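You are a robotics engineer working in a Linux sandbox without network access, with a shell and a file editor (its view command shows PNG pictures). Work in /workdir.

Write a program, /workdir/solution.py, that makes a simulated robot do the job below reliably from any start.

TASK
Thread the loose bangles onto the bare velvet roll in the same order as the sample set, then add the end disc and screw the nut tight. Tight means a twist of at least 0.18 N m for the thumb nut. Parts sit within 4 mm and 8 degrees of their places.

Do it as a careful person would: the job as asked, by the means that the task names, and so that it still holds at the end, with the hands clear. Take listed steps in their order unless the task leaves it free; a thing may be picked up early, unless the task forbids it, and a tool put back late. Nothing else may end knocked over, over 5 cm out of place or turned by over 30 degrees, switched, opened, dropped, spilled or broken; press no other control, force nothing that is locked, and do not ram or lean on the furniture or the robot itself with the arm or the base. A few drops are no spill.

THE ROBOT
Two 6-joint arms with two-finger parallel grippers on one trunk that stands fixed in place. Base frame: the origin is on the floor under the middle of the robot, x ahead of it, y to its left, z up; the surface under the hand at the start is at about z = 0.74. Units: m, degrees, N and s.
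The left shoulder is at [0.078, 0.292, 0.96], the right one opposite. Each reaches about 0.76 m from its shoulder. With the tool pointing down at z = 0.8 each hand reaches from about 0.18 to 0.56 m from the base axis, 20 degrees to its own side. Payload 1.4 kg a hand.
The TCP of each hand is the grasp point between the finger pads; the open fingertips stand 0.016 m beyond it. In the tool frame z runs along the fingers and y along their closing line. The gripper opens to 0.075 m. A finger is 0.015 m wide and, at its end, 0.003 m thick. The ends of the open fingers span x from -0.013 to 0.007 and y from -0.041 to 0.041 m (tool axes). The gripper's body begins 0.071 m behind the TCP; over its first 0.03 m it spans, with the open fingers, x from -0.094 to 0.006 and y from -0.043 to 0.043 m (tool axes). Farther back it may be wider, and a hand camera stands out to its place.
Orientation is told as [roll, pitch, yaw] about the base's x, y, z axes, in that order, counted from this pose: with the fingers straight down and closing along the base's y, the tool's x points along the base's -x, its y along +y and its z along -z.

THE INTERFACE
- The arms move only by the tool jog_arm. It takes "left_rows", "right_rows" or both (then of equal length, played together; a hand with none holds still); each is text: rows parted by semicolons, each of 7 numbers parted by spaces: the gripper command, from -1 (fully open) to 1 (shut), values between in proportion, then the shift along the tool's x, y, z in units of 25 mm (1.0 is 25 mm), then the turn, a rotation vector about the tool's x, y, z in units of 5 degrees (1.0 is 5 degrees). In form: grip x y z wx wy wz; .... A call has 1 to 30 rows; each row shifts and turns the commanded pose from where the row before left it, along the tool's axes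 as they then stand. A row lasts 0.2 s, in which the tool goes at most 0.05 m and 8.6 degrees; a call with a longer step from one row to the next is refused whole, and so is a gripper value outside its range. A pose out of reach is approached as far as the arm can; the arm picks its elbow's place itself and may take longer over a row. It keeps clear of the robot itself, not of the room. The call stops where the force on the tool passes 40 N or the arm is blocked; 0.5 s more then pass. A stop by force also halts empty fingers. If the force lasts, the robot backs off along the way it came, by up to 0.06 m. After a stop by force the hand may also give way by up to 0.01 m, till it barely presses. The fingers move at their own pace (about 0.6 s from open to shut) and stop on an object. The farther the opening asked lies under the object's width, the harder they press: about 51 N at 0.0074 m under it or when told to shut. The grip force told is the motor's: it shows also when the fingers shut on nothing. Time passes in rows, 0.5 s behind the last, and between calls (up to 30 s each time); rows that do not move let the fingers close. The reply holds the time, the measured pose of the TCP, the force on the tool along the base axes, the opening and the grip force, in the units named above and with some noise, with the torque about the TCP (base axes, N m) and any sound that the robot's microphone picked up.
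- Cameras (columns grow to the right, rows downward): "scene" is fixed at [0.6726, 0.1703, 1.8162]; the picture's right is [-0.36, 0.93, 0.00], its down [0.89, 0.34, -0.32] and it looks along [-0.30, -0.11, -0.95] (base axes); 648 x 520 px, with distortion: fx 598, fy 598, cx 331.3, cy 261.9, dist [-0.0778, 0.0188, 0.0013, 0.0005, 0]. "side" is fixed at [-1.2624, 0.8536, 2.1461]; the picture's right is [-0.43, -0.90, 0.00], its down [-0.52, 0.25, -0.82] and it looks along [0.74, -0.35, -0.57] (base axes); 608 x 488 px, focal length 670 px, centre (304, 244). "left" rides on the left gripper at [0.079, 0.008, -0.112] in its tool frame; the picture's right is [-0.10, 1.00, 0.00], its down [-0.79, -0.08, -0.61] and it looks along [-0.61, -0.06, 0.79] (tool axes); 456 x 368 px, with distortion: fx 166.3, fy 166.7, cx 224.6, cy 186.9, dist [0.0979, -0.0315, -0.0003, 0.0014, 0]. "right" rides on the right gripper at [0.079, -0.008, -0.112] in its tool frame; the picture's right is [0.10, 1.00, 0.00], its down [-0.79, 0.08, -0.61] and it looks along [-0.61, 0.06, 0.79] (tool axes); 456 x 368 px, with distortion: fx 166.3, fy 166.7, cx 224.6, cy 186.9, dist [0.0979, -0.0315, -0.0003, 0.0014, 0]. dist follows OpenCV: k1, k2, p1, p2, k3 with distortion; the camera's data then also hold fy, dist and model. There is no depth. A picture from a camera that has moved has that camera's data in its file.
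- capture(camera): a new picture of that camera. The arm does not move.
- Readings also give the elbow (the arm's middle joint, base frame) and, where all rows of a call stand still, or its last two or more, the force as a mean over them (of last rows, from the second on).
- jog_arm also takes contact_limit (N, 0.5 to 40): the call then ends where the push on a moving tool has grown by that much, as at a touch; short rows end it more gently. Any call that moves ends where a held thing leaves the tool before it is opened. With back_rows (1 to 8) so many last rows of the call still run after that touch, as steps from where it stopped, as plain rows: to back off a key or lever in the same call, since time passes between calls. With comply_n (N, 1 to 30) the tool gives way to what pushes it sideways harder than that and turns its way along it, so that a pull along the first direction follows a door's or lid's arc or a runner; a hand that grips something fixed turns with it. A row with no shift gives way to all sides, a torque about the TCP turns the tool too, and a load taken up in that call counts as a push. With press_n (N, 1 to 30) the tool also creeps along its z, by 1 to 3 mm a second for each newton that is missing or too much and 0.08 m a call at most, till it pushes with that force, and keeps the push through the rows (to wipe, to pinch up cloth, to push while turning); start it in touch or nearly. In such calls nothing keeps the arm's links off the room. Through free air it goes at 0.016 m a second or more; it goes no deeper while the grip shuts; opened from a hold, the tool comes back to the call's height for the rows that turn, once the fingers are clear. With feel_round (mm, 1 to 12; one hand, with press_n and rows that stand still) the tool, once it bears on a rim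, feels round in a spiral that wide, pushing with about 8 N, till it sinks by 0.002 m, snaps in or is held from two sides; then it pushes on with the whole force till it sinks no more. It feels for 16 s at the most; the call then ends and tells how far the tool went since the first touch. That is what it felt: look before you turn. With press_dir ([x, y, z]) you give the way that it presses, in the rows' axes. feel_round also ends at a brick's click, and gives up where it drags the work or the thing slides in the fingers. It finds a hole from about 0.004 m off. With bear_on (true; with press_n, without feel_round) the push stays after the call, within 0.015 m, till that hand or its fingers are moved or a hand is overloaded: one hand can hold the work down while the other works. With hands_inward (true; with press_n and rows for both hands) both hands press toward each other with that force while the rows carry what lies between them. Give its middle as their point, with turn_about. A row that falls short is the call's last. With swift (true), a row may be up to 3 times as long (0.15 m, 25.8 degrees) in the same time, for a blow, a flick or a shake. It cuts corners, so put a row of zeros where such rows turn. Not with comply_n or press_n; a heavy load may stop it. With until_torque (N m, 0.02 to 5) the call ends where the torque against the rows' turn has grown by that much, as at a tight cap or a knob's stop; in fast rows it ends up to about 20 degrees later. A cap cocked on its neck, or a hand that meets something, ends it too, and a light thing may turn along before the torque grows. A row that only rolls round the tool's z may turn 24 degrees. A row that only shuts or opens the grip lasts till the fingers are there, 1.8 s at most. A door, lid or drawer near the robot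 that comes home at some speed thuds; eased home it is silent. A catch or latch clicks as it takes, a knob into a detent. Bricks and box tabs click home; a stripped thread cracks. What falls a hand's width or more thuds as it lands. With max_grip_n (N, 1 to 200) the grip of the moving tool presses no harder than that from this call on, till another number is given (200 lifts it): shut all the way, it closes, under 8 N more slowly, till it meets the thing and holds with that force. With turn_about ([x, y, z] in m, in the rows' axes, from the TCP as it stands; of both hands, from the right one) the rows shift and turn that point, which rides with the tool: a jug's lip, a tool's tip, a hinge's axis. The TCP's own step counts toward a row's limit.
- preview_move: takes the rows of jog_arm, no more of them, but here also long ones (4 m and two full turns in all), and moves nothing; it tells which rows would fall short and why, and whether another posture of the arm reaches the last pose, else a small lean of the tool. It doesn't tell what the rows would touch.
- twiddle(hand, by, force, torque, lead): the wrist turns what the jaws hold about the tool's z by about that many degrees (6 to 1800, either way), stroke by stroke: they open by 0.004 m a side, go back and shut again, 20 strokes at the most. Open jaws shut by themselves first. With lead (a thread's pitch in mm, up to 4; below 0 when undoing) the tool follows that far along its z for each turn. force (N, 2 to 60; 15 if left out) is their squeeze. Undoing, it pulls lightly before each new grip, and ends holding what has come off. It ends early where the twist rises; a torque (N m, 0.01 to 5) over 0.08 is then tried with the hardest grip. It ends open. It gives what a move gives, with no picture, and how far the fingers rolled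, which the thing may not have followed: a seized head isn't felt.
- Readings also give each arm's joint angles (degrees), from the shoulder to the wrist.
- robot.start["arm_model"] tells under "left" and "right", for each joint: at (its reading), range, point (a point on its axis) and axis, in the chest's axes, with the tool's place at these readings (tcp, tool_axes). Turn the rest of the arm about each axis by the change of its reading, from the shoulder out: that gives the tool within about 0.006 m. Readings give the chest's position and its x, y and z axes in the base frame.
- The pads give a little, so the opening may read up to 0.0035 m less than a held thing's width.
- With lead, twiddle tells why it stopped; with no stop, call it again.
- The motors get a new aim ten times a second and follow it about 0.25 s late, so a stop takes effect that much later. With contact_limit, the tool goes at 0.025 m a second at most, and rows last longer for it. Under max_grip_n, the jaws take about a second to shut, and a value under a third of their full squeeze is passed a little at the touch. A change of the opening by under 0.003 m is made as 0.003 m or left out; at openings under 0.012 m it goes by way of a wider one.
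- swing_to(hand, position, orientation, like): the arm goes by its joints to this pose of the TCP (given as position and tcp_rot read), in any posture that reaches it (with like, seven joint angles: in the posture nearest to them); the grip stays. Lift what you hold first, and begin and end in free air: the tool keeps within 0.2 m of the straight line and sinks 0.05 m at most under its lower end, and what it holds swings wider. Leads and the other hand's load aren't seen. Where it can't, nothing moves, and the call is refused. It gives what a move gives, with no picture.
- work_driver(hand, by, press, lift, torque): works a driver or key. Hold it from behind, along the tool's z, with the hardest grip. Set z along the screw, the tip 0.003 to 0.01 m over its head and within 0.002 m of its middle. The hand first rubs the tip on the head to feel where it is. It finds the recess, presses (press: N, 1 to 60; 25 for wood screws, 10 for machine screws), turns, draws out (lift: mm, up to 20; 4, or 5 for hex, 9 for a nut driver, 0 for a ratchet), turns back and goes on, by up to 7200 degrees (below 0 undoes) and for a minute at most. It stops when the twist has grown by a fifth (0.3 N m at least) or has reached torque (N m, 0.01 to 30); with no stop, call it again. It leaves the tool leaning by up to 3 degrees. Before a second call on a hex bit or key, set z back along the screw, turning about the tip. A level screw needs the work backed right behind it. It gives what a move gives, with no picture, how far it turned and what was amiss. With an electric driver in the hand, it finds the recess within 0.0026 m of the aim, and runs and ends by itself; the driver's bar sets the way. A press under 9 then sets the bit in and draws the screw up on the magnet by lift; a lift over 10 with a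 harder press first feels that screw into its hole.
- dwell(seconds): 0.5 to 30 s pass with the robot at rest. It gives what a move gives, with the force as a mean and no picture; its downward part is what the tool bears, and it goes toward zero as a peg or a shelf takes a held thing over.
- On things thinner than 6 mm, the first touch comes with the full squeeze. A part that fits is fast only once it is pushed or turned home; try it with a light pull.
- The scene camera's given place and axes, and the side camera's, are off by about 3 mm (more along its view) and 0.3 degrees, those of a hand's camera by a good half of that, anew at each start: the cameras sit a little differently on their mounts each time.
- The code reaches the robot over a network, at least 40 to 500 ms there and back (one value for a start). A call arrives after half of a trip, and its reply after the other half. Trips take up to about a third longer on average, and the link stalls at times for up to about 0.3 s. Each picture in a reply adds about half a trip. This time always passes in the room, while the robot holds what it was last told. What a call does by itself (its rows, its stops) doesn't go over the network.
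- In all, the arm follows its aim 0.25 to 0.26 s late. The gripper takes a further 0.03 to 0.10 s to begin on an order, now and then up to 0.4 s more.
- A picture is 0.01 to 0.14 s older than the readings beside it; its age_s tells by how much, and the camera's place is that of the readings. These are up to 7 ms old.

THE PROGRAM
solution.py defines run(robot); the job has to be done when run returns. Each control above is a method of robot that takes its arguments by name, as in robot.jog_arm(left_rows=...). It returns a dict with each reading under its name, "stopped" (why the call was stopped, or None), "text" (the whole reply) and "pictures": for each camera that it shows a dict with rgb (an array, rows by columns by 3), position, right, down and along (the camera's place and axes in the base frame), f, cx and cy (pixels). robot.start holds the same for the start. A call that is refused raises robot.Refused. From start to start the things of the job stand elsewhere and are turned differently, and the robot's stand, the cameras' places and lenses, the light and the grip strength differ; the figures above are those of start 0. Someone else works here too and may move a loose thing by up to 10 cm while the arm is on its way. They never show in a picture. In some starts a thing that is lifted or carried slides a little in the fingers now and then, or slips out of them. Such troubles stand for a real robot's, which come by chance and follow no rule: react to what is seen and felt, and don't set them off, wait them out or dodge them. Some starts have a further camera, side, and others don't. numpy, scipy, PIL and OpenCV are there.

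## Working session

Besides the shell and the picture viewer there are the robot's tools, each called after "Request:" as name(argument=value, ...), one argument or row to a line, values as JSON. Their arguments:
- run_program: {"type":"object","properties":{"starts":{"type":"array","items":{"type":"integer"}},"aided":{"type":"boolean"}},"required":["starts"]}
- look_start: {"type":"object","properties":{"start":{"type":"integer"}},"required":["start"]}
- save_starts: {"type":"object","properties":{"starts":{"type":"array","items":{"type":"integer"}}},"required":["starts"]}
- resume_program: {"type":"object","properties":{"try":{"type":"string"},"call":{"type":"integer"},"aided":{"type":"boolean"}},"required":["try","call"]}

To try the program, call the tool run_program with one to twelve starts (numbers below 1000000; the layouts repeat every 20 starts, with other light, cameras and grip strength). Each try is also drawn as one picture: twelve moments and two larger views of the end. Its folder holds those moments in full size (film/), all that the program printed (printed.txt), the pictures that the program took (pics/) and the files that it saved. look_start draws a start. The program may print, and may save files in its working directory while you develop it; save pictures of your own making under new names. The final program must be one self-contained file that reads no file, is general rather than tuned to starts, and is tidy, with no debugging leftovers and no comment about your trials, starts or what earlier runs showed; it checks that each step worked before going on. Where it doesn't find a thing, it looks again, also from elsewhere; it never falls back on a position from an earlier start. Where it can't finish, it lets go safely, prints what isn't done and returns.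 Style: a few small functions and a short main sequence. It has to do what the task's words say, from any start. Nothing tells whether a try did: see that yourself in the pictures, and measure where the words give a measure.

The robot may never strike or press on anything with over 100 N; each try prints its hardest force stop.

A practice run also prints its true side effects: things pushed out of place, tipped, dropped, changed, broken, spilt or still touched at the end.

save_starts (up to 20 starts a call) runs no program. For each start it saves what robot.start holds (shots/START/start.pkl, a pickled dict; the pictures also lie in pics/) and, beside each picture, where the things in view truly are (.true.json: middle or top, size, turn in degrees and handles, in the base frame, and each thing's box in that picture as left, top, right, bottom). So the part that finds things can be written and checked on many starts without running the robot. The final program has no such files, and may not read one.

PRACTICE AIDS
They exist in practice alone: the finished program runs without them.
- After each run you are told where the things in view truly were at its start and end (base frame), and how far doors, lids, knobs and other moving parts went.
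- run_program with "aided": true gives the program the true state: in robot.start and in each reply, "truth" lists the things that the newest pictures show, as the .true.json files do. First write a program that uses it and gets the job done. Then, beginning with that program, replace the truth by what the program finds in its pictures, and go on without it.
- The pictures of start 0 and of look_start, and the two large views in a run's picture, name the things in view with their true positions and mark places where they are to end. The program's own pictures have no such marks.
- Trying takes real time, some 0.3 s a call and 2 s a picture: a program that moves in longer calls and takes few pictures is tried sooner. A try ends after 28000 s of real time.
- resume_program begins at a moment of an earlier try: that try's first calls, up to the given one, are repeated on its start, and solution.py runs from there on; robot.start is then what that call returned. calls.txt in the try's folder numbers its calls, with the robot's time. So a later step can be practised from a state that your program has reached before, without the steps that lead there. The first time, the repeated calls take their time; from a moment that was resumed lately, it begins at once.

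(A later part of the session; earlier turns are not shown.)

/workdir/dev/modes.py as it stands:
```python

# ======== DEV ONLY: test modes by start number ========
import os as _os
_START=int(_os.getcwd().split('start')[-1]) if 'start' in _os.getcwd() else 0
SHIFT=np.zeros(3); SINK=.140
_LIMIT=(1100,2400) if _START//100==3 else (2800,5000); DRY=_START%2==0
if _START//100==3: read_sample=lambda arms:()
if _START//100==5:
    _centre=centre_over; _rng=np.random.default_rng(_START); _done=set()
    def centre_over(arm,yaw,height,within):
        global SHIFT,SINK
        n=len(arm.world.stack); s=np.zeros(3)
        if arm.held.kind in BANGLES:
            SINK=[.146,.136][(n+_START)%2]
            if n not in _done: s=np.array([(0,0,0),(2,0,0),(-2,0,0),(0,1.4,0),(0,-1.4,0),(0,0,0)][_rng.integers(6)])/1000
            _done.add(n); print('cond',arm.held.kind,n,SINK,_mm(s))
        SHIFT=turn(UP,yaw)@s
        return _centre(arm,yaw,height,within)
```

```bash
cd /workdir; grep -n -i "def poke" -A32 src_ctx5/60_job.py | head -60; grep -h -i -B1 -A2 "poke" runs/025_start4*/out.txt | cut -c1-150 | head -60
```

```text
334:def poke(arms, roll, caught):
335-    """Push the high side of a caught bangle down with a fingertip."""
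336-    value, arm, p, R = plan_poke(arms, roll, caught)
337-    dbg('poke', value, arm.side, heading(R[:, 1]), heading(-caught.axis))
338-    if value < -50:
339-        raise Setback(f"the {caught.kind} bangle is caught out of reach")
340-    arm.visit(p + HOVER * UP, R)
341-    arm.settle(p + 0.01 * UP, R)
342-    own = find_stand(arm.look(), "roll")
343-    arm.settle(p + (own.centre + 0.15 * own.axis - roll.centre - 0.15 * roll.axis) * [1, 1, 0], R, 0.0008)
344-    dbg('sunk', arm.sink(0.022))
345-    arm.slide(0.05 * UP)
346-
347-
348-def bangle_is_on(arms, kind, watcher):
349-    """Has the bangle come down onto the stack? If it hangs on the roll, it is helped down."""
350-    below, misses = sum(HEIGHT[part] for part in arms[0].world.stack), 0
351-    for view, roll in side_looks(arms, "roll", watcher):
352-        order = read_stack(view, roll.centre, roll.axis)
353-        caught = caught_bangle(view, roll, kind, BASE_TOP + below + HEIGHT[kind] / 2)
354-        dbg('check', view, roll, order, caught, kind)
355-        if caught:
356-            poke(arms, roll, caught)
357-        elif sum(HEIGHT[part] for part in order) > below + HEIGHT[kind] - 0.005:
358-            return True
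359-        elif (misses := misses + 1) == 2:
360-            break
361-    return False
362-
363-
364-def put_disc(arms, kind):
365-    """Lower the disc over the stud onto the roll; returns the hand that watches."""
366-    arm, yaw = fetch(arms, kind, ROLL_TOP + HEIGHT[kind] / 2)
[91|32|246] check q0.68  | CAUGHT z145 tilt 13 q0.67 [(0.897, 18)]
[91|32|246] poke 14.4 left 55.683 62.859
[99|33|268] sunk 0.022
[105|34|289] check q0.78  | CAUGHT z144 tilt 15 q0.60 [(0.897, 18)]
[105|34|289] poke 14.362 left 65.769 72.004
[115|35|320] sunk 0.02
[116|35|322] heard: thud
--
[116|40|328] check q0.68 pearl pearl | CAUGHT z152 tilt 20 q0.64 [(0.905, 18)]
[116|40|328] poke 14.33 left 109.875 108.003
[124|41|353] sunk 0.024
[130|42|377] check q0.71 pearl | None [(0.905, 17)]
--
[650|198|2703] check q0.71 pearl | CAUGHT z151 tilt 15 q0.56 [(0.905, 17)]
[650|198|2703] poke 14.522 left 89.794 93.871
[658|199|2734] sunk 0.024
[664|200|2758] check q0.72 pearl | None [(0.904, 16)]
--
[1155|349|4910] check q0.72 pearl | CAUGHT z151 tilt 15 q0.55 [(0.904, 16)]
[1155|349|4910] poke 14.317 left -30.256 152.72
[1164|350|4942] sunk 0.022
[1170|351|4966] check q0.70 pearl | CAUGHT z152 tilt 15 q0.56 [(0.902, 12)]
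[1170|351|4966] poke 14.441 left 99.862 99.555
[1180|352|5001] sunk 0.026
[1184|353|5015] check q0.70 pearl ruby | None [(0.794, 0)]
--
[1256|377|5170] check q0.66 pearl ruby blue | CAUGHT z145 tilt 12 q0.74 [(0.898, 17)]
[1256|377|5170] poke 14.518 left 99.776 -74.201
[1265|378|5200] sunk 0.02
[1271|379|5224] check q0.72 pearl ruby blue | CAUGHT z144 tilt 18 q0.70 [(0.897, 18)]
[1271|379|5224] poke 14.542 left 99.731 -77.856
[1279|380|5253] sunk 0.022
[1285|381|5277] check q0.72 pearl pearl pearl blue | CAUGHT z144 tilt 18 q0.69 [(0.897, 19)]
[1285|381|5277] poke 14.552 left 99.69 -78.194
[1293|382|5307] sunk 0.022
[1299|383|5331] check q0.72 pearl ruby blue | CAUGHT z144 tilt 19 q0.69 [(0.898, 20)]
[1299|383|5331] poke 14.552 left 99.759 -77.947
[1307|384|5361] sunk 0.021
[1311|385|5374] check q0.74 pearl ruby blue | None [(0.898, 19)]
--
[1362|402|5477] check q0.68 pearl pearl pearl blue | CAUGHT z152 tilt 11 q0.61 [(0.897, 19), (0.905, 19)]
[1362|402|5477] poke 14.427 right 136.287 -46.722
[1374|403|5514] sunk 0.026
[1378|404|5527] check q0.72 pearl ruby blue | None [(0.898, 19), (0.906, 19)]
--
[414|132|1483] check q0.67 ruby | CAUGHT z151 tilt 32 q0.59 [(0.9, 33)]
[414|132|1483] poke 14.024 right 136.714 148.335
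[424|133|1512] sunk 0.025
[428|134|1525] check q0.72 ruby | None [(0.9, 33)]
--
[479|149|1640] check q0.60 ruby | CAUGHT z147 tilt 23 q0.57 [(0.912, 32), (0.899, 32)]
[479|149|1640] poke 14.343 right 86.869 85.453
[487|150|1665] sunk 0.02
[491|151|1677] check q0.73 ruby | None [(0.912, 32), (0.899, 32)]
--
[180|58|491] check q0.66 pearl pearl | CAUGHT z147 tilt 14 q0.62 [(0.903, 13)]
[180|58|491] poke 13.915 right -173.437 9.752
[188|59|516] sunk 0.024
[194|60|540] check q0.64 pearl ruby | None [(0.794, 0)]
--
```

```bash
cd /workdir; grep -n "def plan_poke" -A16 src_ctx5/50_arm.py; sed -n '/cond gold 0/,/check gold q0.73/p' runs/029_start525/out.txt | cut -c1-200 | head -40
```

```text
241:def plan_poke(arms, roll, caught):
242-    """Arm and pose with one open finger over the high side of a bangle that hangs on the roll."""
243-    high, options = unit((roll.axis - caught.axis) * [1, 1, 0]), []
244-    for arm in arms:
245-        R = tool_axes(heading(roll.centre - arm.chain.shoulder) + YAWS, LEANS[:, None]).reshape(-1, 3, 3)
246-        toward = R[:, :, 1] @ high
247-        tip = roll.centre + (caught.centre - roll.centre) @ roll.axis * roll.axis + 0.018 * UP
248-        p = tip - apply(R, TIP - 0.004 * X) - (np.sign(toward) * (OPEN / 2 - 0.027))[:, None] * R[:, :, 1]
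249-        value = merit(arm, p, R, arm.world.stands["roll"], 0.02) + 10 * abs(toward) - abs(R[:, 2, 0]) * 3
250-        options.append((value.max(), arm, p[value.argmax()], R[value.argmax()]))
251-    return max(options, key=lambda option: option[0])
252-
253-
254-def plan_strokes(arms, nut):
255-    """Arm and orientations, in clockwise steps, of a wide stroke round the nut."""
256-    options = []
257-    for arm in arms:
[96|29|292] cond gold 0 0.136 (+0.0 -1.4 +0.0)
[101|29|305] watch 8.44 -47.198 39.746 0.158
[107|31|315]   low (+0.3 -1.0 +36.1) TRUE(-0.6 -2.1 +37.0) 1/0 own+1.1 q0.72/0.76/0.65 q0.59 in(-0.2 +1.5 +10.2) L19.0/2 g58.3 
[111|33|321]   low (-1.5 +0.2 +9.1) TRUE(-1.4 -0.0 +10.0) 2/0 own-0.4 q0.74/0.79/0.66 q0.60 in(+0.1 +1.3 +10.5) L18.2/1 g58.3 m2(-1.1 +1.3 -0.9)
[128|35|340]   low (+0.3 -1.2 +2.0) TRUE(+0.0 -1.4 +3.0) 2/0 own+1.4 q0.77/0.78/0.62 q0.66 in(+0.2 +1.2 +10.9) L17.3/0 g58.3 m6(+0.5 +0.2 +0.6)
[130|36|342] sunk gold 13.6 TRUE(+2.1 -0.6 +153.0) 10/0 g58.6
[133|37|346] check gold q0.74 vote -0.34 caught z144 tilt 20 q0.66 [(146, 18)]
[139|38|370] track right gold [ 0.378 -0.04   0.895] tilt 20 gold q0.75 d (-0.3 +0.4 +0.4) tilt 19 T(+8.7 -1.8 -2.1) tilt 18 m1(+3.1 +2.6 +1.3)
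[141|39|373] track right gold [ 0.378 -0.04   0.895] tilt 19 gold q0.70 d (-0.1 +0.1 +0.4) tilt 19 T(+8.5 -1.6 -1.9) tilt 18 m1(-0.6 +1.1 +0.1)
[143|40|375] track right gold [ 0.377 -0.04   0.895] tilt 19 gold q0.70 d (+0.1 -0.1 +0.4) tilt 18 T(+8.5 -1.6 -1.7) tilt 18 m1(+0.2 +0.4 -0.2)
[143|40|375] grip miss (-0.1 +0.6 -0.5)
[148|41|381] cond gold 0 0.136 (+0.0 +0.0 +0.0)
[150|41|390] watch 8.689 39.746 -47.188 0.162
[153|42|400] stand right roll q0.39 (-9.4 -20.7 -0.0) [0.36, -0.06, 0.841]
[153|42|400] the roll does not show; trying again
[154|42|401] set down gold right [0.389 0.19  0.756] 27.437
[169|43|452] stand left roll q0.73 (-9.1 -21.4 -0.6) [0.36, -0.06, 0.841]
[169|43|452] check gold q0.73 vote +0.12 caught z147 tilt 41 q0.26 []
```

```bash
cd /workdir; wc -l src/*.py dev/modes.py dev/dbg.py dev/rec.py
```

```text
   95 src/10_geometry.py
  108 src/20_shapes.py
  276 src/30_vision.py
  109 src/40_world.py
  283 src/50_arm.py
  592 src/60_job.py
   18 dev/modes.py
   61 dev/dbg.py
   34 dev/rec.py
 1576 total
```

```bash
cd /workdir; cat src/10_geometry.py src/20_shapes.py
```

```text
import contextlib
import copy
import functools
import itertools
from collections import Counter, namedtuple

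import cv2
import numpy as np
from scipy import ndimage
from scipy.spatial.transform import Rotation

X, Y, UP = np.eye(3)


# ---------------------------------------------------------------- geometry

def unit(v):
    return v / (np.linalg.norm(v, axis=-1, keepdims=True) + 1e-12)


def turn(axis, degrees=1.0):
    """Rotation matrices about an axis; any number of angles or axes at once."""
    vector = np.asarray(axis) * np.radians(degrees)[..., None]
    return Rotation.from_rotvec(vector.reshape(-1, 3)).as_matrix().reshape(*vector.shape, 3)


def apply(R, v):
    return (R @ np.asarray(v)[..., None])[..., 0]


def tool_axes(yaw, lean, roll=0.0):
    """Tool orientation: fingers down, leaning forward by `lean`, facing `yaw`."""
    return turn(UP, yaw) @ turn(-Y, lean) @ turn(X, roll) @ np.diag([-1.0, 1.0, -1.0])


def heading(v):
    return np.degrees(np.arctan2(v[..., 1], v[..., 0]))


def apart(a, b):
    """Level distance between places."""
    return np.linalg.norm((a - b)[..., :2], axis=-1)


def angle(a, b):
    return np.degrees(np.arccos(np.clip(a @ b, -1, 1)))


class Chain:
    """Closed-form kinematics of one arm, with its lengths and limits taken from the arm model."""

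    def __init__(self, model, chest):
        real = np.any(model["axis"], axis=1)
        point, axis = np.array(model["point"])[real] + chest, unit(np.array(model["axis"])[real])
        tcp, R = np.array(model["tcp"]) + chest, Rotation.from_matrix(np.transpose(model["tool_axes"])).as_matrix()
        wrist = point[5] + axis[5] * ((point[4] - point[5]) @ axis[5])
        self.wrist = R.T @ (wrist - tcp)
        self.shoulder = np.array([*point[0, :2], point[1, 2]])
        self.out, self.upper, self.fore, self.neck = np.linalg.norm(
            [point[1] - self.shoulder, point[2] - point[1], point[3] - point[2], wrist - point[3]], axis=1)
        sense = np.sign([axis[0, 2], 1, 1, 1, axis[4] @ np.cross(axis[1], UP), axis[5] @ R[:, 2]])
        room = (np.array(model["range"])[real].T - np.array(model["at"])[real]) * sense
        self.low, self.high = np.sort(room, axis=0) + self.angles(tcp, R)
        self.low[2] = max(self.low[2], 15.0)  # keep the elbow from stretching fully

    def joints(self, q):
        """Where the elbow, the forearm's end and the wrist are."""
        swing, lift, bend, nod = np.moveaxis(q[..., :4], -1, 0)
        elbow = self.out * X + self.upper * apply(turn(Y, lift), X)
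        end = elbow + self.fore * apply(turn(Y, lift + bend), X)
        wrist = end - self.neck * apply(turn(Y, lift + bend + nod), UP)
        return self.shoulder + apply(turn(UP, swing), np.array([elbow, end, wrist]))

    def pose(self, q):
        R = tool_axes(q[..., 0], -q[..., 1:4].sum(-1), q[..., 4]) @ turn(UP, q[..., 5])
        return self.joints(q)[2] - apply(R, self.wrist), R

    def angles(self, p, R):
        """Joint angles for a pose of the tool; NaN where it is out of reach."""
        wrist = p + apply(R, self.wrist) - self.shoulder
        swing = heading(wrist)
        R = turn(UP, -swing) @ R
        side, lean = np.arcsin(R[..., 1, 2]), np.arctan2(R[..., 0, 2], -R[..., 2, 2])
        across = np.cos(lean)[..., None] * R[..., 0, :] + np.sin(lean)[..., None] * R[..., 2, :]
        r = np.hypot(wrist[..., 0], wrist[..., 1]) - self.out - self.neck * np.sin(lean)
        z = wrist[..., 2] + self.neck * np.cos(lean)
        with np.errstate(invalid="ignore"):
            bend = np.arccos((r * r + z * z - self.upper ** 2 - self.fore ** 2) / (2 * self.upper * self.fore))
        lift = -np.arctan2(z, r) - np.arctan2(self.fore * np.sin(bend), self.upper + self.fore * np.cos(bend))
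        roll = np.arctan2(across[..., 1], -across[..., 0])
        return np.degrees(np.stack([np.radians(swing), lift, bend, -lift - bend - lean, side, roll], -1))

    def margin(self, q):
        """Degrees left to the nearest joint limit."""
        return np.nan_to_num(np.minimum(q - self.low, self.high - q).min(-1), nan=-99.0)


# ---------------------------------------------------------------- shapes of the parts

BOARD = 0.751  # height of the board that the work stands on
PLATFORM = np.array([0.16, 0.44, 0.852])  # upper front corner of the robot's platform
BASE_TOP, ROLL_TOP, STUD_TOP = 0.016, 0.161, 0.180  # above the roll's foot
NUT_SET, NUT_HOME = 0.189, 0.182  # the nut's middle when just set on the stud, and when screwed down
HEIGHT = dict(gold=0.010, pearl=0.010, green=0.010, blue=0.012, teal=0.012, ruby=0.024, disc=0.010, nut=0.020)
BANGLES = list(HEIGHT)[:6]


@functools.cache
def circle(count):
    return apply(turn(UP, (np.arange(count) + 0.5) * 360 / count), X)


def frame(axis):
    x = unit(np.cross(Y, axis))
    return np.column_stack([x, np.cross(axis, x), axis])


class Shape:
    """A turned solid, given by the corners (radius, height; mm) of its section, counter-clockwise."""

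    def __init__(self, *corners):
        self.corner = np.array(corners) / 1000
        self.edge = np.roll(self.corner, -1, axis=0) - self.corner
        self.normal = unit(self.edge[:, ::-1] * [1, -1])
        self.section = np.zeros((2400, 600), np.uint8)  # 0.1 mm cells, from 30 mm below the origin
        cv2.fillPoly(self.section, [np.int32((self.corner + [0, 0.03]) * 1e4)], 1)
        self.section = cv2.erode(self.section, np.ones((7, 7)))
        self.squeeze = np.eye(3)

    def squeezed(self, way, share):
        """This solid narrowed to a share of its width along a direction in the room."""
        shape = copy.copy(self)
        shape.squeeze = np.eye(3) + (share - 1) * np.outer(way, way)
        return shape

    def hides(self, points, eye):
        """Which points have this solid between them and the eye, all in the solid's frame."""
        way, (wide, high) = unit(eye - points), self.corner.max(0)
        level = np.hypot(way[:, 0], way[:, 1]) + 1e-6
        nearest = -(points * way)[:, :2].sum(1) / level ** 2
        enter = np.maximum(nearest - wide / level, 0.001)
        leave = np.minimum(nearest + wide / level, (high - points[:, 2]) / np.maximum(way[:, 2], 1e-6))
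        ray = points[:, None] + np.linspace(enter, np.maximum(enter, leave), 40, axis=1)[..., None] * way[:, None]
        r, z = np.int32(np.hypot(ray[..., 0], ray[..., 1]) * 1e4), np.int32((ray[..., 2] + 0.03) * 1e4)
        return self.section[z.clip(0, 2399), r.clip(0, 599)].any(1)

    def facing(self, around, eye):
        """For each face and direction round the axis: does it face the eye?"""
        return self.normal[:, :1] * (around @ eye) + self.normal[:, 1:] * eye[2] > (self.normal * self.corner).sum(1)[:, None]

    def outline(self, eye):
        """Points, tangents (with the solid on their left) and weights of the edges seen from the eye."""
        parts = []
        for i, ((r, z), (dr, dz), (nr, nz)) in enumerate(zip(self.corner, self.edge, self.normal)):
            if r > 0:
                around = circle(int(16 + 900 * r))
                before, after = 1 * self.facing(around, eye)[[i - 1, i]]
                crease = 0.4 * (self.normal[i - 1] @ self.normal[i] < 0.7)
                parts.append((around * r + z * UP, np.cross(UP, around) * (2 * after - 1)[:, None],
                              np.array([0, 1, crease])[before + after]))
            graze = (nr * r + nz * (z - eye[2])) / (nr * np.hypot(*eye[:2]) + 1e-12)
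            if r + dr > 0 and abs(graze) < 1:
                count = int(1 + abs(dz) / (0.0015 + 0.1 * r))
                t = ((np.arange(count) + 0.5) / count)[:, None]
                for side in (1, -1):
                    way = turn(UP, heading(eye) + side * np.degrees(np.arccos(graze))) @ X
                    parts.append((way * (r + dr * t) + UP * (z + dz * t), side * (way * dr + UP * dz) + 0 * t, np.ones(count)))
        points, tangents, weights = (np.concatenate(part) for part in zip(*parts))
        seen = (weights > 0) & ~self.hides(points, eye)
        return points[seen], unit(tangents[seen]), weights[seen]

    def surface(self, eye):
        """Points on the faces seen from the eye."""
        around, middle = circle(32), self.corner + self.edge / 2
        points = middle[:, :1, None] * around + middle[:, 1:, None] * UP
        sight = unit(eye - points)
        square = self.normal[:, :1] * (sight * around).sum(-1) + self.normal[:, 1:] * sight[..., 2]
        points = points[(square * np.linalg.norm(self.edge, axis=1)[:, None] > 0.002) & (middle[:, :1] > 0)]
        return points[~self.hides(points, eye)]


def tube(inner, outer, height):
    return Shape((inner, -height / 2), (outer, -height / 2), (outer, height / 2), (inner, height / 2))


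NUT = [(13.75, -9.8), (13.75, 2.9), (12.3, 4.9), (8.8, 7.8), (0, 9.8)]
SHAPES = dict(gold=tube(26.9, 30.6, 8.5), pearl=tube(26.9, 30.5, 8), green=tube(26.8, 30.1, 8.6), blue=tube(27, 30.5, 10.5),
              teal=tube(27, 30.5, 10.5), ruby=tube(26.5, 29.8, 22), disc=tube(4.5, 28.7, 8.5), nut=Shape((0, -9.8), *NUT))


@functools.cache
def stand(*parts):
    """A roll on its base with these parts on it."""
    top = 16 + 1000 * sum(HEIGHT[kind] for kind in parts if kind in BANGLES)
    corners = [(0, 0), (55, 0), (54.7, 16)] + [(30.4, 16), (30.4, top)] * (top > 16) + [(25.8, top)]
    corners += [(25.8, 150)] * (top < 149) + [(17, 161)] + [(29, 162.5), (29, 171)] * ("disc" in parts)
    if "nut" in parts:
        return Shape(*corners, *((r, z + 1000 * NUT_HOME) for r, z in NUT))
    return Shape(*corners, (3.6, corners[-1][1]), (3.6, 179), (0, 179))


FINGER_SHAPE = Shape((0, -2), (9, -2), (24, 60), (0, 60))  # wraps a finger, from its tip up
FULL = ("gold",) * 13 + ("disc", "nut")  # any finished set has this outline
```

```bash
cd /workdir; cat src/30_vision.py
```

```text
# ---------------------------------------------------------------- seeing

def camera_pose(picture):
    axes = np.column_stack([picture["right"], picture["down"], picture["along"]])
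    return np.array(picture["position"], float), Rotation.from_matrix(axes).as_matrix()


class View:
    """A hand camera's picture together with where the camera and the tool really were."""

    def __init__(self, picture, arm):
        eye, axes = camera_pose(picture)
        R = axes @ arm.mount[1].T
        self.q = arm.chain.angles(eye - R @ arm.mount[0], R)
        (self.eye, self.axes), self.tool, self.gap = arm.camera(self.q), arm.true(self.q), picture["gap"]
        self.rgb = picture["rgb"].astype(np.float32) + 12
        self.focal = np.array([picture["f"], picture.get("fy", picture["f"])])
        self.middle, self.lens = np.array([picture["cx"], picture["cy"]]), picture.get("dist", np.zeros(5))
        self.arm, self.screens = arm, arm.world.screens()  # (shape, centre, axis) of solids that may stand in the way

    def pixel(self, points):
        local = (points - self.eye) @ self.axes
        x, y = np.moveaxis(local[..., :2] / np.maximum(local[..., 2:], 1e-3), -1, 0)
        k1, k2, p1, p2, k3 = self.lens
        r2 = np.minimum(x * x + y * y, 3.2)
        grow = 1 + r2 * (k1 + r2 * (k2 + r2 * k3))
        bent = [x * grow + 2 * p1 * x * y + p2 * (r2 + 2 * x * x), y * grow + p1 * (r2 + 2 * y * y) + 2 * p2 * x * y]
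        return np.stack(bent, -1) * self.focal + self.middle

    def read(self, pixels):
        grid = pixels.reshape(-1, pixels.shape[-2], 2).astype(np.float32)
        values = cv2.remap(self.rgb, grid, None, cv2.INTER_CUBIC, borderMode=cv2.BORDER_REPLICATE)
        return np.maximum(values, 8).reshape(*pixels.shape[:-1], 3)

    def colours(self, points):
        """Logarithms of red, green and blue at points in the room."""
        return np.log(self.read(self.pixel(points)))

    def framed(self, points):
        """Which points lie inside the picture and not behind the gripper or the platform."""
        pixels = self.pixel(points)
        inside = ((pixels > 2) & (pixels < np.array(self.rgb.shape[1::-1]) - 3)).all(-1)
        eye, ray = (self.eye - self.tool[0]) @ self.tool[1], (points - self.eye) @ self.tool[1]
        with np.errstate(all="ignore"):
            _, y, z = np.moveaxis(eye + ray * (0.007 - eye[0]) / ray[..., :1], -1, 0)
        beside = abs(y) - self.gap / 2
        finger = (z < 0.022) & (beside > -0.002 - 0.3 * (0.016 - z).clip(0)) & (beside < 0.006 + 0.5 * (0.016 - z))
        finger &= abs(eye[1] + ray[..., 1]) > self.gap / 2 + 0.003
        over = points + (self.eye - points) * ((PLATFORM[2] - points[..., 2:]) / (self.eye[2] - points[..., 2:])).clip(0, 1)
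        return inside & (abs(over[..., :2]) > PLATFORM[:2] + 0.004).any(-1) & ~((ray[..., 0] < 0) & (finger | (z < -0.04)))

    def shows(self, points):
        seen = self.framed(points)
        for shape, centre, axis in self.screens:
            seen &= ~shape.hides((points - centre) @ frame(axis), (self.eye - centre) @ frame(axis))
        return seen


def edges(view, shape, centre, axis):
    """A shape's edges that the picture can show, counted from its centre, and their share of all its edges."""
    R = shape.squeeze @ frame(axis)
    points, tangents, weights = shape.outline(np.linalg.solve(R, view.eye - centre))
    seen = view.shows(centre + points @ R.T)
    return points[seen] @ R.T, tangents[seen] @ R.T, weights[seen], weights[seen].sum() / weights.sum()


def tints(view, shape, centre, axis):
    """Colours found on a shape's faces, darkest first."""
    R = shape.squeeze @ frame(axis)
    points = centre + shape.surface(np.linalg.solve(R, view.eye - centre)) @ R.T
    seen = view.shows(points)
    colours = view.colours(points[seen] if seen.any() else centre[None])
    return colours[np.argsort(colours.sum(1))]


def edge_strength(view, points, tangents, weights, reach, own):
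    """Contrast across edges, for every half pixel up to `reach` beside them.

    Given the thing's `own` colour, its contours count only where they lead from the background to that colour.
    """
    pixels = view.pixel(points)
    along = unit(view.pixel(points + 1e-4 * tangents) - pixels)
    across, offsets = along[:, ::-1] * [1, -1], np.arange(-reach - 0.5, reach + 0.6, 0.5)
    line = pixels[:, None] + offsets[:, None] * across[:, None]
    profile = sum(view.read(line + shift * along[:, None]) for shift in (-1, 0, 1)) / 3
    level = profile.mean(1, keepdims=True) / 2 + profile.mean((1, 2), keepdims=True) / 2
    change = (profile[:, 2:] - profile[:, :-2]) / level
    strength = np.linalg.norm(change, axis=-1)
    if own is not None:
        strength *= ((change * (np.exp(own) - profile[:, :2].mean(1, keepdims=True))).sum(-1) > 0) | (weights < 1)[:, None]
    return pixels, across, offsets[1:-1], strength


def fit(view, shape, centre, axis=UP, slack=0.02, sway=10.0, rise=None, widths=(2, 1.5, 1, 0.7), plain=True):
    """Slide a shape onto its edges in the picture; returns centre, axis and how well they show (0 to 1).

    `slack` and `rise` (m) and `sway` (degrees) tell how far off the first guess may be; `plain` things have one colour.
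    """
    trust = np.diag(np.array([slack, slack, rise or slack, np.radians(sway), np.radians(sway)]) ** -2.0)
    start, R0, moved = centre, frame(axis), np.zeros(5)
    for width in widths:
        local, tangents, weights, share = edges(view, shape, centre, axis)
        if share < 0.2:
            return centre, axis, 0.0
        R, own = np.eye(3), np.median(tints(view, shape, centre, axis), axis=0) if plain else None
        for _ in range(3):
            points = centre + local @ R.T
            pixels, across, offsets, strength = edge_strength(view, points, tangents @ R.T, weights, np.ceil(3 * width), own)
            vote = (strength + 0.01) ** 3 * np.exp(-(offsets / width) ** 2 / 2)
            off = vote @ offsets / vote.sum(1)
            weight = weights * np.minimum(4 * strength[:, abs(offsets) <= width].max(1), 1) / (1 + (off / width) ** 2)
            ways = [X, Y, UP, np.cross(R0[:, 0], points - centre), np.cross(R0[:, 1], points - centre)]
            J = np.column_stack([((view.pixel(points + 1e-4 * way) - pixels) * across).sum(1) * 1e4 for way in ways])
            moved += np.linalg.solve(J.T * weight @ J + trust, J.T * weight @ off - trust @ moved)
            centre, tip = start + moved[:3], turn(R0[:, :2] @ np.degrees(moved[3:]))
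            R, axis = turn(np.cross(axis, tip @ R0[:, 2]), 180 / np.pi) @ R, tip @ R0[:, 2]
    _, _, offsets, strength = edge_strength(view, centre + local @ R.T, tangents @ R.T, weights, 2.5, own)
    sharp = (strength[:, abs(offsets) < 0.6].max(1) - 0.02).clip(0) / (strength.max(1) + 0.02)
    return centre, axis, (sharp ** 2) @ weights / weights.sum() * min(1, 0.3 + share)


def round_things(view, height, on, off, cell=0.003):
    """Places on a level plane where a circle of radius `on` differs all round from the radii `off`."""
    grid = np.stack(np.meshgrid(np.arange(0.1, 0.78, cell), np.arange(-0.66, 0.66, cell), [height], indexing="ij"), -1)[:, :, 0]
    top = cv2.GaussianBlur(view.colours(grid), (0, 0), 0.6)
    seen = view.framed(grid) & (unit(view.eye - grid)[..., 2] > 0.5)

    def shifted(by):
        return cv2.warpAffine(top, np.array([[1, 0, -by[1] / cell], [0, 1, -by[0] / cell]]), top.shape[1::-1])

    contrast = []
    for way in circle(16):
        here = shifted(way * on)
        steps = np.array([here - shifted(way * r) for r in off])
        contrast.append(steps.min(0).clip(0) + steps.max(0).clip(None, 0))
    contrast = np.array(contrast)
    score = np.sort((contrast * unit(contrast.mean(0))).sum(-1), axis=0)[3:9].mean(0)
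    score *= ndimage.uniform_filter(seen * 1.0, int(2 * on / cell) + 3) > 0.85
    peaks = (score == ndimage.maximum_filter(score, 11)) & (score > 0.04)
    return grid[peaks][np.argsort(-score[peaks])]


Sight = namedtuple("Sight", "kind centre axis quality")
HUES = dict(blue=108, teal=173, green=228, gold=281)  # directions from grey, by (red, blue) against green
PATTERNS = dict(green=(0.028, (0.016, 0.041)), ruby=(0.028, (0.05,)), disc=(0.019, (0.041,)), nut=(0.006, (0.024,)))


def hue(colour):
    return colour[..., [0, 2]] - colour[..., 1:2] - [0.09, -0.16]


def is_velvet(colour):
    red, blue = np.moveaxis(hue(colour), -1, 0)
    return (red > 0.05) & (blue > 0.15 - 0.2 * red) & (blue < 0.5)


def named(view, kind, centre, axis):
    """What a thing with the outline of `kind` is, by its colour; None if it is none of the parts."""
    colours = tints(view, SHAPES[kind], centre, axis)
    dark, light = np.median(colours[:len(colours) // 2 + 1], axis=0), colours[len(colours) * 3 // 4]
    ground = np.median(view.colours(centre + circle(16) * (0.025 if kind == "nut" else 0.045)), axis=0)
    shade = hue(dark) - hue(ground) * min(0.7, np.exp((dark - ground).mean())) * (kind in BANGLES)  # blur mixes the ground in
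    strength, nearest = max((shade @ (turn(UP, way) @ X)[:2], name) for name, way in HUES.items())
    if kind == "nut":
        return kind if strength > 0.25 and nearest == "gold" else None
    inside = np.median(view.colours(centre + circle(12) @ frame(axis).T * 0.01), axis=0)
    solid = np.linalg.norm(inside - light) < 0.5 * np.linalg.norm(inside - ground)
    brown = min(hue(light)[0], hue(dark)[0]) > 0.04 and -0.3 < hue(light)[1] < 0.12 and (light - ground).mean() < -0.1
    if solid and brown:
        return "disc"
    faint = max(0.15, 0.055 / np.linalg.norm(view.eye - centre)) + 0.1 * (nearest == "blue")
    if strength > faint and (dark - ground).mean() < -0.2:
        return nearest
    return "ruby" if (dark - ground).mean() < -0.5 else "pearl" if (light - ground).mean() > -0.1 else None


def recognise(view, kind, centre, axis=UP):
    """Fit a part from about here; if its colour tells of another kind, fit that one."""
    for _ in range(2):
        centre, axis, quality = fit(view, SHAPES[kind], centre, axis, sway=1 if kind == "nut" else 12)
        likely = quality and abs(centre[2] - BOARD) < 0.05 and axis[2] > 0.8 and unit(view.eye - centre) @ axis > 0.35
        name = named(view, kind, centre, axis) if likely else None
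        if name in (kind, None):
            break
        kind = name
    return Sight(kind, centre, axis, quality * (name == kind))


def recognise_tilted(view, kind, centre):
    """The best fit of a part that may lie flat or aslant."""
    axes = [UP] + list(unit(UP + 0.3 * circle(5))) * (kind != "nut")
    return max((recognise(view, kind, centre, axis) for axis in axes), key=lambda sight: sight.quality)


def loose_parts(view, patterns=tuple(PATTERNS), known=()):
    """All parts that show well in a picture."""
    sights = list(known)
    for kind in patterns:
        for guess in round_things(view, BOARD + HEIGHT[kind] / 2 - 0.002, *PATTERNS[kind])[:12]:
            if view.shows(guess + circle(8) * 0.02).mean() > 0.6 and all(apart(guess, s.centre) > 0.04 or s.quality < 0.7 for s in sights):
                sights.append((recognise_tilted if kind == "ruby" else recognise)(view, kind, guess))
    found = []
    for sight in sorted(sights, key=lambda s: -s.quality):
        if sight.quality > 0.52 and all(apart(sight.centre, s.centre) > 0.035 for s in found):
            found.append(sight)
    return found


def velvet_share(view, roll, low, high):
    """How much of a stand's front shows bare velvet between two heights; what is hidden counts half."""
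    heights = np.arange(low, high, 0.001)[:, None, None]
    ways = apply(turn(UP, heading(view.eye - roll.centre) + np.linspace(-40, 40, 17)), X)
    points = (roll.centre + heights * roll.axis + np.interp(heights, [0.15, ROLL_TOP], [0.0258, 0.017]) * ways).reshape(-1, 3)
    return np.where(view.shows(points), is_velvet(view.colours(points)), 0.5).mean()


def fit_stand(view, kind, foot, parts=(), sway=4):
    """Fit the roll (carrying `parts`) or the sample set from about here."""
    shape = stand(*(parts if kind == "roll" else FULL))
    return Sight(kind, *fit(view, shape, foot, sway=sway, widths=(3, 2, 1.5, 1, 0.7), plain=False))


def recognise_stand(view, kind, foot):
    """Fit a stand that is not on the map yet; only the roll shows velvet."""
    sight = fit_stand(view, kind, foot)
    velvet = velvet_share(view, sight, 0.07, 0.15)
    return sight._replace(quality=sight.quality * (velvet > 0.6 if kind == "roll" else velvet < 0.35))


def stand_guesses(view):
    """Where a round base shows, or a nut or stud on top of a stand."""
    bases, tops = round_things(view, BOARD + 0.012, 0.046, (0.066,)), round_things(view, BOARD + 0.168, 0.02, (0.04,))
    return np.vstack([bases[:4], tops[:3]]) * [1, 1, 0] + BOARD * UP


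def caught_part(view, roll, kind):
    """The best fit of a bangle or the nut that hangs aslant on the roll's top; a bangle has to hide the velvet."""
    view.screens, sights = [(stand(), roll.centre, roll.axis)] * (kind in BANGLES), []
    rests = [(tilt, height + HEIGHT[kind] * 0.4, off) for tilt, height, off in ((17, 0.142, 0.001), (32, 0.143, 0.004), (41, 0.146, 0.007))]
    for tilt, height, off in [(26, 0.187, 0.0095)] if kind == "nut" else rests:
        for way in circle(12 if kind == "nut" else 8):
            axis, guess = turn(np.cross(roll.axis, way), tilt) @ roll.axis, roll.centre + height * roll.axis + off * way
            centre, axis, quality = fit(view, SHAPES[kind], guess, axis, 0.002, 2 if kind == "nut" else 6, widths=(2, 1.2, 0.7))
            sights.append(Sight(kind, centre, axis, quality * (1 - is_velvet(tints(view, SHAPES[kind], centre, axis)).mean())))
    return max(sights, key=lambda sight: sight.quality * (angle(sight.axis, roll.axis) > 9))


def cap_on(view, roll, kind):
    """The best fit of the disc or the nut on the roll's axis."""
    view.screens = []
    seats = [roll.centre + height * roll.axis for height in dict(disc=[0.167], nut=[NUT_HOME, NUT_SET])[kind]]
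    fits = [fit(view, SHAPES[kind], seat, roll.axis, slack=0.001, rise=0.004, sway=2) for seat in seats]
    return Sight(kind, *max(fits, key=lambda found: found[2]))


BANDS = dict(gold=(0.22, -0.76, -0.27), teal=(-0.7, 0.07, -0.5), pearl=(-0.03, -0.02, 0.18), blue=(-0.28, 0.72, -0.5),
             green=(-0.6, -0.59, -0.48), ruby=(0.28, -0.1, -0.2), velvet=(0.35, 0.25, -0.15), base=(0.15, -0.06, 0))  # hue, lightness


def read_stack(view, foot, axis):
    """The bangles on a roll, bottom first: the run of known heights that best explains its bands of colour."""
    ways = apply(turn(UP, heading(view.eye - foot) + np.linspace(-40, 40, 31)), X)
    colours = view.colours(foot + np.arange(0.0105, 0.159, 0.001)[:, None, None] * axis + 0.03 * ways).mean(1)
    wood = view.colours(foot + BASE_TOP * axis + 0.041 * ways).mean()
    rows = np.column_stack([hue(colours), 0.6 * (colours.mean(1) - wood)])
    cost = {kind: np.append(0, np.linalg.norm(rows - band, axis=1).clip(0, 0.7).cumsum()) for kind, band in BANDS.items()}
    best = {row: (cost["base"][row], ()) for row in range(14)}
    for row in range(len(rows)):
        for kind in BANGLES if row in best else ():
            for end in round(HEIGHT[kind] * 1000) + row + np.arange(-1, 3):
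                if end <= len(rows):
                    option = best[row][0] + cost[kind][end] - cost[kind][row] + 0.5, best[row][1] + (kind,)
                    best[end] = min(best.get(end, option), option)
    return min((value + cost["velvet"][-1] - cost["velvet"][row], kinds) for row, (value, kinds) in best.items())[1]
```

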